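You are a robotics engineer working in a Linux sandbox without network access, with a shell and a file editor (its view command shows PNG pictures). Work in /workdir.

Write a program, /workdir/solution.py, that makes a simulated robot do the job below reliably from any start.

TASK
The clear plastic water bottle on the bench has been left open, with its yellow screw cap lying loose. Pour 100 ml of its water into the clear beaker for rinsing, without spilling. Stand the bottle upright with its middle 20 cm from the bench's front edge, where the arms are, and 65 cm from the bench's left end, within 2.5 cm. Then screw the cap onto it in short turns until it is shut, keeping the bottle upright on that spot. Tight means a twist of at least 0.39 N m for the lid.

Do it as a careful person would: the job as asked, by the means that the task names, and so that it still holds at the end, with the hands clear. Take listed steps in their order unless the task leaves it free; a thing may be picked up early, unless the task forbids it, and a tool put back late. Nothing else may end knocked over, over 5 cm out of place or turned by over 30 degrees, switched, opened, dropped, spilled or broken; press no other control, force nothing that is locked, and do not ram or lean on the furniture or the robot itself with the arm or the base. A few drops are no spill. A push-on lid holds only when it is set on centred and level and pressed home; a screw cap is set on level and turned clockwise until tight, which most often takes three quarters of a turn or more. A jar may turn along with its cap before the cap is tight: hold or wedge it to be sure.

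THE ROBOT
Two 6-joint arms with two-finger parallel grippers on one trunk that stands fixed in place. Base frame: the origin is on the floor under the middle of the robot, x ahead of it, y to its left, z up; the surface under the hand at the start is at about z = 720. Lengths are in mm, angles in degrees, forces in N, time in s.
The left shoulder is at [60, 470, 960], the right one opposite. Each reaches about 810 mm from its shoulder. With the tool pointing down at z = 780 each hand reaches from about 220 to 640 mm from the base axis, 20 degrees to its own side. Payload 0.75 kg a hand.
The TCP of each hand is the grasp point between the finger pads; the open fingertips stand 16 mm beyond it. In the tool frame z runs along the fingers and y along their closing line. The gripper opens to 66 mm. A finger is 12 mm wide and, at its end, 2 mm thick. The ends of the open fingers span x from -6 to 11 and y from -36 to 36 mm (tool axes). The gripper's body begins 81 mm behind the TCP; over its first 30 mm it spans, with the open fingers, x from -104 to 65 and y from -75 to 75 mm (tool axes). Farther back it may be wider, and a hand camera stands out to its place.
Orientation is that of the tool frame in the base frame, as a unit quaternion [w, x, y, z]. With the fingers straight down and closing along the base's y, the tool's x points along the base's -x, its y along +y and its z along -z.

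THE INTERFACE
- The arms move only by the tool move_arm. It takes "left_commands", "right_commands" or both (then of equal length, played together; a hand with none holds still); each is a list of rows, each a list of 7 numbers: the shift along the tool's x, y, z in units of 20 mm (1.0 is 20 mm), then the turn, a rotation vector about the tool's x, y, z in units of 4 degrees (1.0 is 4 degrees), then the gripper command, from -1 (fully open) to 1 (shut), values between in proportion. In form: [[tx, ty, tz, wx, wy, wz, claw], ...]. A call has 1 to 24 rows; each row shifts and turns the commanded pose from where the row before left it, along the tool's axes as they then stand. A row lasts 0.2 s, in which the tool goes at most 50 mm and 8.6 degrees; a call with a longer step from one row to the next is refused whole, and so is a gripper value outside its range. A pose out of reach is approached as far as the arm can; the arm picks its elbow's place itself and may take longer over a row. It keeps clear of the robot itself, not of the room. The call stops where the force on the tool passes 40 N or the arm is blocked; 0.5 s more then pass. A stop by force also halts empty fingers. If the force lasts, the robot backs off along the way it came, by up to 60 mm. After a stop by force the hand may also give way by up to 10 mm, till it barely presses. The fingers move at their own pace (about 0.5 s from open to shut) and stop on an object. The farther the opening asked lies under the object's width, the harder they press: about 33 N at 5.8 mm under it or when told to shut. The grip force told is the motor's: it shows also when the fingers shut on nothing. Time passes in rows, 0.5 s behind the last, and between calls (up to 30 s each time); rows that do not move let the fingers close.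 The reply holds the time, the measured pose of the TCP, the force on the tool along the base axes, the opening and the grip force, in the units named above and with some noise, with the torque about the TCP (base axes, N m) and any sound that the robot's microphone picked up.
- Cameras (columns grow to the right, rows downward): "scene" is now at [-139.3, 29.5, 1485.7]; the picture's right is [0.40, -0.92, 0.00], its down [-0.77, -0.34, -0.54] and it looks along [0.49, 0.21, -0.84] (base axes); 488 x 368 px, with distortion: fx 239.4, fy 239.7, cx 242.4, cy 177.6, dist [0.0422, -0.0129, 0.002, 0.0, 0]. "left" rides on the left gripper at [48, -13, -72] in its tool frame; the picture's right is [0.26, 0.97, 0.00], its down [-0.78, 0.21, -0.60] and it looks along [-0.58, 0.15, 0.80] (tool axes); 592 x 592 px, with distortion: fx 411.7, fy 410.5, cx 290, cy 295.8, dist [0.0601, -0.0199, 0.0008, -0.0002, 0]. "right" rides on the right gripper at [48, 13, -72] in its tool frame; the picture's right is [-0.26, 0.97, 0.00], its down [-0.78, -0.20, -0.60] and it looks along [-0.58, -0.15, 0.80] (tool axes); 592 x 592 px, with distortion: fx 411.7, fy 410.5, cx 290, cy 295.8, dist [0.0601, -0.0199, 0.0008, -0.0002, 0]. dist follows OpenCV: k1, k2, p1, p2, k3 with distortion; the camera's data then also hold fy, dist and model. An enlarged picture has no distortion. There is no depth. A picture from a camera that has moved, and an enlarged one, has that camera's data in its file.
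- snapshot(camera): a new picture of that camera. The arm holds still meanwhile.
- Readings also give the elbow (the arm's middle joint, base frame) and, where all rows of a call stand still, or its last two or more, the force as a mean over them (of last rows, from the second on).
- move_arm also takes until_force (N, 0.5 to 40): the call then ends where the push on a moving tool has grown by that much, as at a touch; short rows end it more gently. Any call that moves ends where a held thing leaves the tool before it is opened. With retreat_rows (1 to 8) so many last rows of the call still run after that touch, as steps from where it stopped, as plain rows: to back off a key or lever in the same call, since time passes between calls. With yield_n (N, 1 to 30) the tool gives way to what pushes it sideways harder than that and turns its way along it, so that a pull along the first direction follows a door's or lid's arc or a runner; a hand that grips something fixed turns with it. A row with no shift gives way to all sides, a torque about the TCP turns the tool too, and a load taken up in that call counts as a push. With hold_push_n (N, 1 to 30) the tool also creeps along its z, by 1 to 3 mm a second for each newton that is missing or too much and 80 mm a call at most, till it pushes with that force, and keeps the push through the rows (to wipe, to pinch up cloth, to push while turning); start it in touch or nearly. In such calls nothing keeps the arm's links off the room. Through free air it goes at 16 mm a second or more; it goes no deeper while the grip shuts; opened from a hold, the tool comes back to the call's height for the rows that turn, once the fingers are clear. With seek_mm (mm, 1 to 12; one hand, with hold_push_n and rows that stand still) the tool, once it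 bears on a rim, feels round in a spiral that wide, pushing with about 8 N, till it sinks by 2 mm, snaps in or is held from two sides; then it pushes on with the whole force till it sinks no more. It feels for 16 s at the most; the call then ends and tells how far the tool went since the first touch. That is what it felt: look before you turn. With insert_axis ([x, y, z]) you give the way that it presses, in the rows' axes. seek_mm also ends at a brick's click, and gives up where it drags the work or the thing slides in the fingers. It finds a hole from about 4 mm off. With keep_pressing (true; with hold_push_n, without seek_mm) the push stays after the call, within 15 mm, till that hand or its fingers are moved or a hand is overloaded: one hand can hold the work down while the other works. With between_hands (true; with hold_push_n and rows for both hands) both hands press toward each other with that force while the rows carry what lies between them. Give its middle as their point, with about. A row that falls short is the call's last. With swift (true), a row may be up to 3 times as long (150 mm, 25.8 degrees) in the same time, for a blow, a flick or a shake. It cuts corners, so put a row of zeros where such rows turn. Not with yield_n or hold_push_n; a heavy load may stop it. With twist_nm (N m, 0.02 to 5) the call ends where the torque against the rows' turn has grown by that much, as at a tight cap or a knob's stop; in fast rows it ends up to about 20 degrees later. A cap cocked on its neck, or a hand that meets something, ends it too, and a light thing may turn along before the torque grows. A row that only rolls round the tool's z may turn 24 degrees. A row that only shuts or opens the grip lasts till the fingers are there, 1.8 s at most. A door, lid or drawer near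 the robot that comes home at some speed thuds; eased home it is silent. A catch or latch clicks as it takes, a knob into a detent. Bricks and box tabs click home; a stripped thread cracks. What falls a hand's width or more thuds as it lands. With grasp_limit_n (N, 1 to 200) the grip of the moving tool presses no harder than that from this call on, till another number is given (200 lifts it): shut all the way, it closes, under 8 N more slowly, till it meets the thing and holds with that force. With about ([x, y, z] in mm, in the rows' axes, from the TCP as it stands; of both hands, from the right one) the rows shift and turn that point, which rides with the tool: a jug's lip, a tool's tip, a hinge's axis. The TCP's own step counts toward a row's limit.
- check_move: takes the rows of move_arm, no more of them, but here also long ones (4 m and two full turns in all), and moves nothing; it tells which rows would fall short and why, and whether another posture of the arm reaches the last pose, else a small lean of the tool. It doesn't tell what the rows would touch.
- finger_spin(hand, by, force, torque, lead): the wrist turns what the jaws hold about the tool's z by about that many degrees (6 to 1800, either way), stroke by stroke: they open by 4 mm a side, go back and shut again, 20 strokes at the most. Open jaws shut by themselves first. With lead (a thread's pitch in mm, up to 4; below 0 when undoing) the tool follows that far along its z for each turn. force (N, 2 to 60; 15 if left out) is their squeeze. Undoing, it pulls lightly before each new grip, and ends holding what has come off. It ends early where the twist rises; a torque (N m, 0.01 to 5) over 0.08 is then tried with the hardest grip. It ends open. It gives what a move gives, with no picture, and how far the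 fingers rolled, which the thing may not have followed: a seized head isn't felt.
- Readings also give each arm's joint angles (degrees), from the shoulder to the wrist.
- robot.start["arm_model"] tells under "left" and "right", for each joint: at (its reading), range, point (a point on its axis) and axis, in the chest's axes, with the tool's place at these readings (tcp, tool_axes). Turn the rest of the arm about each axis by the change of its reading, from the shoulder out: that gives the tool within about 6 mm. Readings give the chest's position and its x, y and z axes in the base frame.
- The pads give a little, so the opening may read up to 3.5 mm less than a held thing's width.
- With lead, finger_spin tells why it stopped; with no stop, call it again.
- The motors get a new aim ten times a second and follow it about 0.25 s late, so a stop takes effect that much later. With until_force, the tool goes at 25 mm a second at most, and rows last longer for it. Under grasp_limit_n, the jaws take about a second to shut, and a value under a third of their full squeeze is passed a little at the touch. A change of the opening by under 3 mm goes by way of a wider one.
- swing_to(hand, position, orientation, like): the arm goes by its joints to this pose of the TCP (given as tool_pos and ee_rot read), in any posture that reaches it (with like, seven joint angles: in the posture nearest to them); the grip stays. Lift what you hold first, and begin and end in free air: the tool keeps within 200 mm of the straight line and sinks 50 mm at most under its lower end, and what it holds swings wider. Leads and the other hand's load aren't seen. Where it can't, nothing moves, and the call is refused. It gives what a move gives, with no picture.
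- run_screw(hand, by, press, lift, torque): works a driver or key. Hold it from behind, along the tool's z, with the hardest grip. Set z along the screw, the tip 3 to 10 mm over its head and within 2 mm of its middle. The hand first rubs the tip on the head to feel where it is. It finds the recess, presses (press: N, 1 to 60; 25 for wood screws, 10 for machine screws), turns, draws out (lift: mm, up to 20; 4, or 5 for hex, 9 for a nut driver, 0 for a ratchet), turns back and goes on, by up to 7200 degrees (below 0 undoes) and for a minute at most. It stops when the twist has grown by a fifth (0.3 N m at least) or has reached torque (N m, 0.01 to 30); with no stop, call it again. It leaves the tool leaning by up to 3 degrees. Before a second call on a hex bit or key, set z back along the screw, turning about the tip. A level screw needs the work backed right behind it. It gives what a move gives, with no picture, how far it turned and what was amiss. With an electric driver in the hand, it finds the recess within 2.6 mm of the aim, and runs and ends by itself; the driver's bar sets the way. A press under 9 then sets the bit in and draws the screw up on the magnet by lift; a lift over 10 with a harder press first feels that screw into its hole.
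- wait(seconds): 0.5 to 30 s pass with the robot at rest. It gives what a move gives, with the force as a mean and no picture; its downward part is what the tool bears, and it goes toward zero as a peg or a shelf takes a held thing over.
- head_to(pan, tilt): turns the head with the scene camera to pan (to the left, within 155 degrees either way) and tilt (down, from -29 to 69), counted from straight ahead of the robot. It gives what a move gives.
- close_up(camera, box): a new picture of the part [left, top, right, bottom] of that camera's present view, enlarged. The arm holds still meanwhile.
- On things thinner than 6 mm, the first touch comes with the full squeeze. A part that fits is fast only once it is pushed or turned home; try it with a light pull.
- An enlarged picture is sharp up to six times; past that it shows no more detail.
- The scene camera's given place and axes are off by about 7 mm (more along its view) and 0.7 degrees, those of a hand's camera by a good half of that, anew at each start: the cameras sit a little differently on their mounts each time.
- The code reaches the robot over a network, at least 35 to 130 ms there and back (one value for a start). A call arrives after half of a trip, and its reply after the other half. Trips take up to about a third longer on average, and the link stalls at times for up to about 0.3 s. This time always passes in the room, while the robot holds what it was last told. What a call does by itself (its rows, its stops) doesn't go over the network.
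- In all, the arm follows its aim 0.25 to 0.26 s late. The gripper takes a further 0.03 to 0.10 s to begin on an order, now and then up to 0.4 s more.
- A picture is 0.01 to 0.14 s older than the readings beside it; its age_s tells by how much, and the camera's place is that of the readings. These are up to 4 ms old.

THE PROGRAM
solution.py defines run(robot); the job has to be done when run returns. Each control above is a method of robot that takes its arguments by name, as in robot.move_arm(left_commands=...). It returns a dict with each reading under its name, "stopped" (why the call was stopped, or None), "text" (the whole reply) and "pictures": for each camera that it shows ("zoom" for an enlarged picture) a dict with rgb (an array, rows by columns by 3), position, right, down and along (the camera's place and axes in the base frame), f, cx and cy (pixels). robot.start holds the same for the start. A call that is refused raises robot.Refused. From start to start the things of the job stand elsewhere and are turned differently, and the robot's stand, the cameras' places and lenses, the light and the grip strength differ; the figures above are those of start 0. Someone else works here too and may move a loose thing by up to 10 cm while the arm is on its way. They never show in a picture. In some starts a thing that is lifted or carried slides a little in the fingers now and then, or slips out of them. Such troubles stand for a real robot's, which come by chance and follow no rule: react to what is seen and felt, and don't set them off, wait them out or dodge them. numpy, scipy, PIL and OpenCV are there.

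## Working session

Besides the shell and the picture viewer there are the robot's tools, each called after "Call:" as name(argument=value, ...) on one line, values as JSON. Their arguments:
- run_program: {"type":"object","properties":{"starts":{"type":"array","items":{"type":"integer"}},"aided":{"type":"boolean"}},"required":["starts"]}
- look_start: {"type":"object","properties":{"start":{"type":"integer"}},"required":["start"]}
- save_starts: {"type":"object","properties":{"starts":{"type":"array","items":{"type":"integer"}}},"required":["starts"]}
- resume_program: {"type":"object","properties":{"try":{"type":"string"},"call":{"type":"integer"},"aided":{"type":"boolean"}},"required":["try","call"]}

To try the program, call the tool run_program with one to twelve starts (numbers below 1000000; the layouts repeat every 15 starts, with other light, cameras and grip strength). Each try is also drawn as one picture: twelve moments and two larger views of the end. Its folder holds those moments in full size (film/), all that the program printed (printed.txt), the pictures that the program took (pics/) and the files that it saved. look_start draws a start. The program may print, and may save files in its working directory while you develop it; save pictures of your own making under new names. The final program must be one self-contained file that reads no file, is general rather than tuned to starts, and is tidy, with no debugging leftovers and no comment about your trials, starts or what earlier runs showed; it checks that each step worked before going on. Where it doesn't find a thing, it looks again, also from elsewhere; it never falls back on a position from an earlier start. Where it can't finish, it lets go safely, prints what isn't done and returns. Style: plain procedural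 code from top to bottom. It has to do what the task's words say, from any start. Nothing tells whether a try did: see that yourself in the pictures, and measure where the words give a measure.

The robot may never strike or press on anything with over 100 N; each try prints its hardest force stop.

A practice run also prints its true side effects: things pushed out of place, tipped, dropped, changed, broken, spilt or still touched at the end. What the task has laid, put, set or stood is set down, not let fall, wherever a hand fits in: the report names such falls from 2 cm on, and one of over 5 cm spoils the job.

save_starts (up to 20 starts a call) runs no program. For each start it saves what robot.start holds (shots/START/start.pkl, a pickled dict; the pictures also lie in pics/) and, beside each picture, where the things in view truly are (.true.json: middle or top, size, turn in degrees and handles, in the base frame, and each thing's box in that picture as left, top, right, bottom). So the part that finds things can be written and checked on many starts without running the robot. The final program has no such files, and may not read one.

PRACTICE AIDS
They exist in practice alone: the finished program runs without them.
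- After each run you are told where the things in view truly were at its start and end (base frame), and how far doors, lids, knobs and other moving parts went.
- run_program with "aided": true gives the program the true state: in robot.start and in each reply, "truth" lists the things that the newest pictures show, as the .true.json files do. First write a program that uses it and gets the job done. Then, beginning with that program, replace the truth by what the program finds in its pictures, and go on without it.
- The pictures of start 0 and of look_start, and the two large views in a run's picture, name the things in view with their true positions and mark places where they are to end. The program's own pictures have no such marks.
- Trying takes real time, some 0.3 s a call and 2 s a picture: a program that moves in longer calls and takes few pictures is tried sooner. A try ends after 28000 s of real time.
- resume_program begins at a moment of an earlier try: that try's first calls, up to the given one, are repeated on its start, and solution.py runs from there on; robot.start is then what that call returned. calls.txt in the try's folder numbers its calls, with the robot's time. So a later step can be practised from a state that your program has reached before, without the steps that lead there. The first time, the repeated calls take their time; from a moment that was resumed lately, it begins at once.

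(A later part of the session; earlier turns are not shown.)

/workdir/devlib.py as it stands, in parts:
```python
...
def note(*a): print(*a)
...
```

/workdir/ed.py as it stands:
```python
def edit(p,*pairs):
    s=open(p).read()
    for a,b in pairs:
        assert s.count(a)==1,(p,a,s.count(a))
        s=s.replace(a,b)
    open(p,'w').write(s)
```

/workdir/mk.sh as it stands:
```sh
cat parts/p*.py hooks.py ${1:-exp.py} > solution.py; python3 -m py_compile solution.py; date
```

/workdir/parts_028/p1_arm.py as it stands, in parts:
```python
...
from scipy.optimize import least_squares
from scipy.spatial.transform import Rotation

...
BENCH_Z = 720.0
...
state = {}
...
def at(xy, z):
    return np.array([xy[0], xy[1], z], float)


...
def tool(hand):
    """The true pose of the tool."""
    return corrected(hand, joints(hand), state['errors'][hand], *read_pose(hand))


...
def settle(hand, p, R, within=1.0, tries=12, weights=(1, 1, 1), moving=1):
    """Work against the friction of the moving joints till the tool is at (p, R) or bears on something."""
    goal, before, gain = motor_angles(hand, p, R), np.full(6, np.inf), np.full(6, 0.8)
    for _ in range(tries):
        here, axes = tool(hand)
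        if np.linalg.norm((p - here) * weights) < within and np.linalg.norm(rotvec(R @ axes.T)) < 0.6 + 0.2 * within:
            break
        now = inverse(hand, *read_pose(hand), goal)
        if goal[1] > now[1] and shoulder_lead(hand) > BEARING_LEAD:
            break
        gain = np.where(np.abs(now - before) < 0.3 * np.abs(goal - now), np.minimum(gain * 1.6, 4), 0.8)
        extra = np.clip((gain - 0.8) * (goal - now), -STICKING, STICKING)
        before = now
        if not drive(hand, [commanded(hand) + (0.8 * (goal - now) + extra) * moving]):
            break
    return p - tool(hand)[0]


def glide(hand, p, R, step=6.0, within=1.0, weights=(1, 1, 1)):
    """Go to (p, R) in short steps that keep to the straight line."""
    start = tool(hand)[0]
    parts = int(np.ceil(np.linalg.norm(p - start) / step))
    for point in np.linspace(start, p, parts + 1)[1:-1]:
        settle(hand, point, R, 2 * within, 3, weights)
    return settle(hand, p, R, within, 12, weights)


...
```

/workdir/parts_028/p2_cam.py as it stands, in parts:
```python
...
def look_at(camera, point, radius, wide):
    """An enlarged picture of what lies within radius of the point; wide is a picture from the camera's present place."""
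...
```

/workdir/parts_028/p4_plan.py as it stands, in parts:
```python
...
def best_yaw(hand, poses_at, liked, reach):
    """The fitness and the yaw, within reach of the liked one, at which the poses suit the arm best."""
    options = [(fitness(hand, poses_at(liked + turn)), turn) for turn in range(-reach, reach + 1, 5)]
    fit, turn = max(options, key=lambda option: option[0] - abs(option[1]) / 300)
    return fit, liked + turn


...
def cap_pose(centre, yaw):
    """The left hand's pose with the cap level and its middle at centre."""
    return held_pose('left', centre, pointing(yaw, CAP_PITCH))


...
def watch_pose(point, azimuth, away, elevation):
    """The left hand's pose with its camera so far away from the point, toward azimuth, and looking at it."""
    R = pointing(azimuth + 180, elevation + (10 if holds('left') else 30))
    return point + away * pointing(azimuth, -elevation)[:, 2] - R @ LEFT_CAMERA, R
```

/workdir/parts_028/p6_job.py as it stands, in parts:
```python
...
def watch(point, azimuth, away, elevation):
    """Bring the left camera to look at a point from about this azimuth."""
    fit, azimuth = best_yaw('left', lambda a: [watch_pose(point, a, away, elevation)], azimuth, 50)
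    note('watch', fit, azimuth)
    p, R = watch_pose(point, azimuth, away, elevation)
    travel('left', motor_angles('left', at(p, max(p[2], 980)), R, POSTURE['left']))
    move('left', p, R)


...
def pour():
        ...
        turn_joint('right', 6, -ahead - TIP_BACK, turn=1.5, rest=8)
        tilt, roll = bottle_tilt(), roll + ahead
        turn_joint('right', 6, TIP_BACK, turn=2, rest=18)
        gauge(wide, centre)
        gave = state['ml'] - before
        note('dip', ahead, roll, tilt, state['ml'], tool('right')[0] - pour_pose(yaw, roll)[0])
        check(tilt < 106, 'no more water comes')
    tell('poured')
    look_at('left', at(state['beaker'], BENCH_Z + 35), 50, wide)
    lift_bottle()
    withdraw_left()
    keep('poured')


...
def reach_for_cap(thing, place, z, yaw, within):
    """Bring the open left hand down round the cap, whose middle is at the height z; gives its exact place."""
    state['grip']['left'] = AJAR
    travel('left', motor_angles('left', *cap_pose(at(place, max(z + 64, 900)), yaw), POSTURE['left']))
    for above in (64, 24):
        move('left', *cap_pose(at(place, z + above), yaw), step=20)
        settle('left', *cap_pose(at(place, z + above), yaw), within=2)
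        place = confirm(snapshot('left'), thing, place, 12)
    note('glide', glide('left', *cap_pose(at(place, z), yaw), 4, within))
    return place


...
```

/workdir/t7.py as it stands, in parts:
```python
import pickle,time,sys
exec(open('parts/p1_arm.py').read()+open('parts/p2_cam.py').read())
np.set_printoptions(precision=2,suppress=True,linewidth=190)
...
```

```bash
cd /workdir && sed -n 331,620p parts/p6*; cat hooks.py; cat summ.py
```

```text
def put_cap_back():
    if holds('left') and not state['cap on']:
        place, yaw = state['cap from']
        travel('left', motor_angles('left', *cap_pose(at(place, 985), yaw), POSTURE['left']))
        move('left', *cap_pose(at(place, LYING_Z + 30), yaw), step=10)
        glide('left', *cap_pose(at(place, LYING_Z + 6), yaw), step=4, within=2)
        set_grip('left', AJAR)
        withdraw_left()


def round_cap(centre, yaw):
    """Joint readings with the left fingers level on both sides of the cap; the sticky shoulder and elbow stay as they are."""
    q, free = inverse('left', *read_pose('left'), joints('left')), [0, 3, 4, 5]

    def misses(angles):
        q[free] = angles
        p, R = tool_at('left', q)
        return np.r_[(R.T @ (centre - p) - state['held']['left'][0])[:2], 100 * R[:, 1] @ Z, 100 * R[:, 1] @ heading(yaw)]

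    q[free] = least_squares(misses, q[free]).x
    return q


def find_neck(yaw):
    """The middle of the neck ring, where the sight lines from beside it and from over it meet."""
    sights = []
    for aside in (55, 0):
        pose = cap_pose(at(state['stand'], RIM_Z + 27) + aside * heading(yaw + 107), yaw)
        move('left', *pose, step=20)
        settle('left', *pose, within=2)
        view = snapshot('left')
        follow_cap(view)
        ring = at(confirm(view, 'bottle', state['stand'], 10), BENCH_Z + RING_HEIGHT)
        (ring, _), share = fit_outline(view, RING_OUTLINE, (ring, Z), [0, 1])
        note('ring', ring, share)
        check(share > 0.5, 'the neck does not show')
        sights.append((ring, (view['p'] - ring) / (view['p'] - ring)[2]))
    (a, u), (b, v) = sights
    return b + v * np.clip((b - a) @ (u - v) / ((u - v) @ (u - v)), -4, 4)


def lower_cap(rim, yaw):
    """Let the shoulder sink till the cap rests, while the wrist keeps it over the place where it would lie on the rim."""
    heights = [np.inf] * STALLS
    for _ in range(40):
        heights.append(held_mark('left')[2] - rim[2])
        if heights[-1] < 4 and heights[-1 - STALLS] - heights[-1] < 1:
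            break
        if heights[-1] > 1:
            q = round_cap(rim + heights[-1] * Z, yaw)
            settle('left', *tool_at('left', q), max(0.6, heights[-1] / 8), 10, (1, 1, 0), np.array([1, 0, 0, 1, 1, 1]))
        note('sink', (held_mark('left') - rim) @ rot(Z * outward(rim[:2])), shoulder_lead('left'))
        turn_joint('left', 2, SINK)
    turn_joint('left', 2, -STALLS * SINK)


def seat_cap():
    """Lower the cap level onto the neck; where it lands on the rim, lift it and aim anew."""
    yaw = outward(state['stand']) + STROKE / 2
    for off in (0, 0, -1.3, 1.3, -2.5, 2.5):
        rim = find_neck(yaw) + (RIM_Z - BENCH_Z - RING_HEIGHT) * Z + off * heading(yaw)
        note('rim', rim)
        for above in (22, 18, 14, 11, 9):
            settle('left', *cap_pose(rim + above * Z, yaw), 0.5, 1)
        follow_cap(snapshot('left'))
        lower_cap(rim, yaw)
        note('lowered', held_mark('left') - rim)
        follow_cap(snapshot('left'))
        note('lowered again', held_mark('left') - rim); tell('seated')
        if held_mark('left')[2] < rim[2] - 0.65 * (RIM_Z - SEATED_Z):
            state['cap on'], state['stand'] = True, rim[:2]
            return
        move('left', *cap_pose(rim + 30 * Z, yaw), step=10)
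    raise Trouble('the cap did not go onto the neck')


def stand_and_cap():
    """The cap is picked up first, since the standing bottle would be in the hand's way."""
    hold_bottle()
    carry_aside()
    state['beaker'] = find(beaker_name())
    put_cap_back()
    if 'beaker from' in state:
        carry_beaker(state.pop('beaker from'))
    if not room_on_spot():
        shift_beaker(room_on_spot)
    take_cap()
    keep('cap')
    stand_bottle(state['spot'])
    keep('stood')
    seat_cap()
    keep('seated')


def left_yaw():
    return bearing(tool('left')[1][:, 1]) - 90


def swivel(centre, start, end, **options):
    """Lead the left hand round the cap's axis from one yaw to another; the joints keep their lag."""
    path = np.array([round_cap(centre, yaw) for yaw in np.linspace(start, end, int(abs(end - start) / 5) + 2)])
    return drive('left', path[1:] + commanded('left') - path[0], turn=7, **options)


def twist():
    """The torque that turns the cap shut: the mean of what the turning hand and the holding hand feel."""
    return -(tool('left')[1][:, 2] @ state['reading']['left_wrist_torque'] + state['reading']['right_wrist_torque'][2]) / 2


def wind_up(centre):
    """Turn on in small steps against the cap's resistance; gives the greatest twist."""
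    yaw, most = left_yaw(), 0.0
    for step in range(8):
        swivel(centre, yaw - 1.5 * step, yaw - 1.5 * (step + 1), rest=2)
        most = max(most, twist())
        note('wind', twist(), state['reading']['right_wrist_torque'][2], opening('left'))
        if most > TIGHT_NM + 2 * WRIST_FRICTION_NM or not holds('left'):
            break
    return most


def come_to_seated_cap(yaw):
    """Take the open left hand up, look at the cap and come down round it with the shoulder at ease."""
    state['held']['left'] = CAP_IN_HAND + state['held']['left'][0] * Y, cap_grip()[1]
    set_grip('left', AJAR)
    p, R = tool('left')
    move('left', at(p, max(p[2], SEATED_Z + 80)), R, step=10)
    travel('left', motor_angles('left', *cap_pose(at(state['stand'], SEATED_Z + 70), yaw), POSTURE['left']))
    lead = resting_lead('left')
    reach_for_cap('seated cap', state['stand'], SEATED_Z - 3, yaw, 1.5)
    ease('left', lead + 0.2)


def grip_seated_cap(yaw):
    """Centre the left hand on the cap, on a bottle that stands straight, and shut it; gives the cap's middle."""
    if not -6 < held_mark('left')[2] - SEATED_Z < 2.5 - min(state['turned'] / 90, 3):
        come_to_seated_cap(yaw)
    place = confirm(snapshot('left'), 'seated cap', state['stand'], 15)
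    if distance(place, state['stand']) > 5:
        set_grip('right', OPEN)
        grip_bottle(standing_ring(state['stand'])[:2], bearing(tool('right')[1][:, 2]))
        place = state['stand'] = confirm(snapshot('left'), 'seated cap', state['stand'], 8)
    centre = at(place, SEATED_Z - 1)
    settle('left', *tool_at('left', round_cap(centre, yaw)), 1.2, 4, (1, 1, 0.3))
    note('cap in tool', tool('left')[1].T @ (centre - tool('left')[0]))
    grasp('left')
    check(holds('right'), 'the bottle is not held')
    return centre


def loosen(start, end):
    """Turn a cocked cap back till it is free, so that it can drop level on the neck."""
    for _ in range(int(state['turned'] / STROKE) + 2):
        centre = grip_seated_cap(end)
        swivel(centre, end, start)
        set_grip('left', AJAR)
        note('loosen'); tell('')
        swivel(centre, left_yaw(), end)
    state['turned'] = 0.0


def tighten():
    """Screw the cap on in short strokes, while the right hand holds the bottle, till it resists twice running."""
    if not holds('right'):
        take_bottle()
    if distance(state['stand'], state['spot']) > 0.6 * SPOT_RADIUS:
        hold_bottle()
        stand_bottle(state['spot'])
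    start, end = outward(state['stand']) + STROKE / 2, outward(state['stand']) - STROKE / 2
    come_to_seated_cap(start)
    resisted = 0
    for stroke in range(30):
        centre = grip_seated_cap(start)
        free = not resisted and swivel(centre, start, end, twist_nm=0.3)
        note('stroke', stroke, free, left_yaw() - end, twist(), tool('left')[1].T @ (centre - tool('left')[0]), tool('right')[0]); tell('')
        resisted = resisted + 1 if (not free or twist() > 0.3) and wind_up(centre) > TIGHT_NM + WRIST_FRICTION_NM else 0
        state['turned'] += start - left_yaw()
        set_grip('left', AJAR)
        if resisted and state['turned'] < LEAST_TURN:
            loosen(start, end)
            raise Trouble('the cap was cocked')
        if resisted == 2:
            tell('tight')
            keep('tight')
            return
        swivel(centre, left_yaw(), start)
    raise Trouble('the cap did not get tight')


# ---------------------------------------------------------------- the whole job

def withdraw_left():
    """Lift the left hand clear and park it; it keeps the cap only if that is off the bottle."""
    if state['cap on'] or not holds('left'):
        set_grip('left', min(state['grip']['left'], AJAR))
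    p, R = tool('left')
    move('left', at(p, max(p[2], 985)), R, step=10)
    if not holds('left'):
        state['grip']['left'] = OPEN
    travel('left', PARKED)


def withdraw_right():
    """Open the right hand, back it away from the bottle and lift it clear."""
    set_grip('right', OPEN)
    p, R = tool('right')
    if R[2, 2] < -0.5:
        return travel('right', PARKED)
    if p[2] < HIGH_Z - 40:
        back_off()
        move('right', at(state['command']['right'][0], HIGH_Z), R)
    move('right', at(ASIDE, HIGH_Z), pointing(ASIDE_YAW, state['pitch']))


def make_room():
    """After a step has failed, take the hands out of the way."""
    withdraw_left()
    if not holds('right') or (state['cap on'] and bottle_stands()):
        withdraw_right()
    else:
        lift_bottle()
        carry_aside()


def leave_bottle():
    """Let go of the shut bottle and see that it stands on its spot."""
    withdraw_left()
    for _ in range(3):
        withdraw_right()
        off = distance(find('shut bottle'), state['spot'])
        note('end', off)
        if off < 0.6 * SPOT_RADIUS:
            return
        hold_bottle()
        stand_bottle(state['spot'])
    raise Trouble('the bottle does not stay on its spot')


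def put_bottle_back():
    if holds('right') and not bottle_stands():
        stand_bottle(state['stand'])


def attempt(step, tries=4):
    """Do a step; where it fails, make room and do it again."""
    for _ in range(tries):
        try:
            step()
            return True
        except Trouble as trouble:
            print(f'{step.__name__}: {trouble}')
            note('TROUBLE', trouble); tell('trouble')
            if step is not make_room:
                attempt(make_room, 2)
    return False


def begin(robot):
    state.update({'robot': robot, 'reading': robot.start, 'grip': {hand: OPEN for hand in SIDE}, 'held': {},
                  'ml': 0.0, 'cap on': False, 'turned': 0.0,
                  'errors': {hand: np.zeros(12) for hand in SIDE}, 'mounts': {camera: np.zeros(6) for camera in (*SIDE, 'scene')}})
    state['command'] = {hand: read_pose(hand) for hand in SIDE}


def run(robot):
    begin(robot)
    job = [(survey, 'look round the bench'), (pour, 'pour the water'), (stand_and_cap, 'stand the bottle on its spot and set the cap on'),
           (tighten, 'screw the cap tight'), (leave_bottle, 'leave the bottle on its spot')]
    while job and attempt(job[0][0]):
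        job.pop(0)
    if job:
        for step in (put_cap_back, withdraw_left, put_bottle_back, withdraw_right):
            attempt(step, 2)
        print('Not done:', '; '.join(words for _, words in job))
    else:
        print(f"Poured {state['ml']:.0f} ml; the bottle stands shut on its spot.")
    look_at('scene', at(state['spot'], 920), 30, state['wide'])
    tell('end')


import pickle, time, os
np.set_printoptions(precision=2, suppress=True, linewidth=200)
def _say(*a):
    with open('notes.txt', 'a') as f: print(*a, file=f)
def note(*a):
    _say('%6.1f' % state['reading']['t'], *[('%.2f' % x if isinstance(x, (float, np.floating)) else x) for x in a])
def keep(name, **more):
    pickle.dump(dict(state={k: v for k, v in state.items() if k != 'robot'}, **more), open(name + '.pkl', 'wb'))
    _say('KEPT', name, 'call', state['robot']._n - 1)
def restore(robot, path):
    d = pickle.load(open(path, 'rb')); state.update(d['state']); state['robot'] = robot; return d
def tell(tag, names=('deionised water bottle', 'lab beaker', 'lid')):
    if 'truth' not in state['robot'].start: return
    t = state['robot'].snapshot(camera='scene').get('truth') or []
    _say('  T', tag, state['reading']['t'], *['%s %d,%d,%d t%s y%d;' % (o['name'][-6:], *o['centre'], o.get('tilt'), o.get('yaw') or 0) for o in t if o['name'] in names])
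_view_of = view_of
def view_of(camera, picture):
    v = _view_of(camera, picture)
    if state.get('saving', True) and np.any(state['mounts'][camera]):
        os.makedirs('views', exist_ok=True)
        ok, png = cv2.imencode('.png', v['rgb'])
        pickle.dump({**v, 'rgb': png, 'tools': {h: tool(h) for h in SIDE}, 'held': dict(state['held']), 't': state['reading']['t']}, open('views/%03d_%s.pkl' % (state['robot']._n, camera), 'wb'))
    return v
_call = call
def call(control, **arguments):
    r = _call(control, **arguments)
    if r.get('stopped'): note('STOPPED', control, r['stopped'])
    for line in r['text'].splitlines():
        if 'sound' in line or 'heard' in line or 'microphone' in line: note('SOUND', line)
    with open('log.pkl', 'ab') as f:
        pickle.dump(dict(n=state['robot']._n, control=control, args=arguments, reading={k: v for k, v in r.items() if k not in ('pictures', 'text')}, cmd=dict(state['command'])), f)
    return r
import sys,glob,re
nums=lambda s:[float(x) for x in re.findall(r'-?\d+\.?\d*',s)]
for r in sorted(glob.glob('/workdir/runs/%s*'%sys.argv[1])):
    N=open(r+'/notes.txt').read().splitlines(); out=[]
    print('==',r[-11:],N[0][7:],'end t',[l for l in N if l[:6].strip()[:1].isdigit()][-1][:6])
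    print('  ml',' '.join('%.0f'%nums(l)[4] for l in N if ' dip ' in l and nums(l)[4]>0),'| bottle slides',' '.join('%.0f'%nums(l)[1] for l in N if ' follow ' in l and abs(nums(l)[1])>4),'| cap z',' '.join('%.1f'%nums(l)[3] for l in N if 'cap in hand' in l))
    sinks=[]
    for l in N:
        if ' rim [' in l and 'beaker' not in l: print('  rim',nums(l)[1:4],'shares',[nums(x)[4] for x in N[N.index(l)-6:N.index(l)] if ' ring ' in x],end=' '); t0=nums(l)[0]; sinks=[]
        if ' sink ' in l: sinks.append(nums(l))
        if 'lowered again' in l:
            near=[s for s in sinks if s[3]<1.5][:1]
            print('landing',near and near[0][1:4],'final',nums(l)[1:4],'steps',len(sinks),'%.0fs'%(nums(l)[0]-t0))
        if 'TROUBLE' in l or 'SOUND' in l or ('STOPPED' in l and 'torque grew' not in l): print('  !',l[:130])
    print('  strokes',sum(' stroke ' in l for l in N),'approaches',sum('nod left' in l for l in N),'regrips',sum('bottle in hand' in l for l in N),'winds',' '.join('%.2f'%nums(l)[1] if ' wind ' in l else '/' for l in N if ' wind ' in l or ' stroke ' in l).lstrip('/ '))
    T=[l for l in N if l.startswith('  T') and 'lid' in l]
    if T:
        i=[k for k,l in enumerate(T) if 'seated' in l]
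        if i:
            ys=[nums(l[l.index('lid'):])[4]-nums(l[l.index('bottle'):])[4] for l in T[i[-1]:] if 'bottle' in l]
            print('  turn %.0f'%sum((a-b+90)%360-90 for a,b in zip(ys,ys[1:])),'max tilt',max(nums(l[l.index('bottle'):])[3] for l in T[i[-1]:] if 'bottle' in l),T[-1][2:])
    print('  ',[l[7:] for l in N if re.match(r' *\d+\.\d end ',l)])
```

```bash
cd /workdir && cat > final.py <<'EOF'
"""Build the final program from parts/ without the development hooks: python3 final.py OUT"""
import ast, glob, re, sys
src = '\n\n\n'.join(open(p).read().strip('\n') for p in sorted(glob.glob('parts/p*.py'))) + '\n'
src = src.replace("note('glide', glide('left', *cap_pose(at(place, z), yaw), 4, within))", "glide('left', *cap_pose(at(place, z), yaw), 4, within)")
out = []
for line in src.splitlines():
    s = line.strip()
    if re.match(r'(note|tell|keep)\(', s) or s.endswith('# DEV'):
        continue
    out.append(line)
src = '\n'.join(out) + '\n'
assert not re.search(r'\b(note|tell|keep)\(', src)
tree = ast.parse(src)
# unused names
loads = {}
for n in ast.walk(tree):
    if isinstance(n, ast.Name) and isinstance(n.ctx, ast.Load):
        loads[n.id] = loads.get(n.id, 0) + 1
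for n in tree.body:
    names = [n.name] if isinstance(n, (ast.FunctionDef, ast.ClassDef)) else [m.id for t in getattr(n, 'targets', []) for m in ast.walk(t) if isinstance(m, ast.Name)]
    for name in names:
        if name not in loads and name != 'run':
            print('unused global', name)
for f in [n for n in ast.walk(tree) if isinstance(n, ast.FunctionDef)]:
    st = {m.id for m in ast.walk(f) if isinstance(m, ast.Name) and isinstance(m.ctx, ast.Store)} | {a.arg for a in f.args.args}
    ld = {m.id for m in ast.walk(f) if isinstance(m, ast.Name) and isinstance(m.ctx, ast.Load)}
    for name in st - ld - {'_'}:
        print('unused local', f.name, name)
# undefined names
import builtins
glob_names = {n.name for n in tree.body if isinstance(n, (ast.FunctionDef, ast.ClassDef))} | {m.id for n in tree.body for t in getattr(n, 'targets', []) for m in ast.walk(t) if isinstance(m, ast.Name)} | {'cv2', 'np', 'least_squares', 'Rotation'} | set(dir(builtins))
for f in [n for n in tree.body if isinstance(n, ast.FunctionDef)]:
    st = {m.id for m in ast.walk(f) if isinstance(m, ast.Name) and isinstance(m.ctx, ast.Store)} | {m.arg for m in ast.walk(f) if isinstance(m, ast.arg)} | {m.name for m in ast.walk(f) if isinstance(m, (ast.FunctionDef, ast.ExceptHandler))}
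    for name in {m.id for m in ast.walk(f) if isinstance(m, ast.Name) and isinstance(m.ctx, ast.Load)} - st - glob_names:
        print('UNDEFINED', f.name, name)
open(sys.argv[1], 'w').write(src)
print(len(src.splitlines()), 'lines, longest', max(map(len, src.splitlines())))
EOF
python3 - <<'EOF'
from ed import edit
edit('parts/p6_job.py',
 ("    look_at('left', at(state['beaker'], BENCH_Z + 35), 50, wide)\n", "    look_at('left', at(state['beaker'], BENCH_Z + 35), 50, wide)  # DEV\n"),
 ("    look_at('scene', at(state['spot'], 920), 30, state['wide'])\n", "    look_at('scene', at(state['spot'], 920), 30, state['wide'])  # DEV\n"),
 ("    note('glide', glide('left', *cap_pose(at(place, z), yaw), 4, within))\n", "    glide('left', *cap_pose(at(place, z), yaw), 4, within)\n"),
 ("    for stroke in range(30):\n", "    for _ in range(30):\n"),
 ("note('stroke', stroke, free,", "note('stroke', _, free,"))
edit('parts/p1_arm.py',
 ("            break\n    return p - tool(hand)[0]\n", "            break\n"),
 ("    return settle(hand, p, R, within, 12, weights)\n", "    settle(hand, p, R, within, 12, weights)\n"))
EOF
python3 final.py /tmp/final.py; ./mk.sh
```

```text
unused local watch fit
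1326 lines, longest 150
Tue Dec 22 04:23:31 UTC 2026
```

```bash
cd /workdir && python3 - <<'EOF'
from ed import edit
edit('parts/p6_job.py',
 ("    fit, azimuth = best_yaw('left', lambda a: [watch_pose(point, a, away, elevation)], azimuth, 50)\n    note('watch', fit, azimuth)\n",
  "    azimuth = best_yaw('left', lambda a: [watch_pose(point, a, away, elevation)], azimuth, 50)[1]\n"))
EOF
python3 final.py /tmp/final.py; ./mk.sh
```

```text
1326 lines, longest 150
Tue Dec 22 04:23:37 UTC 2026
```

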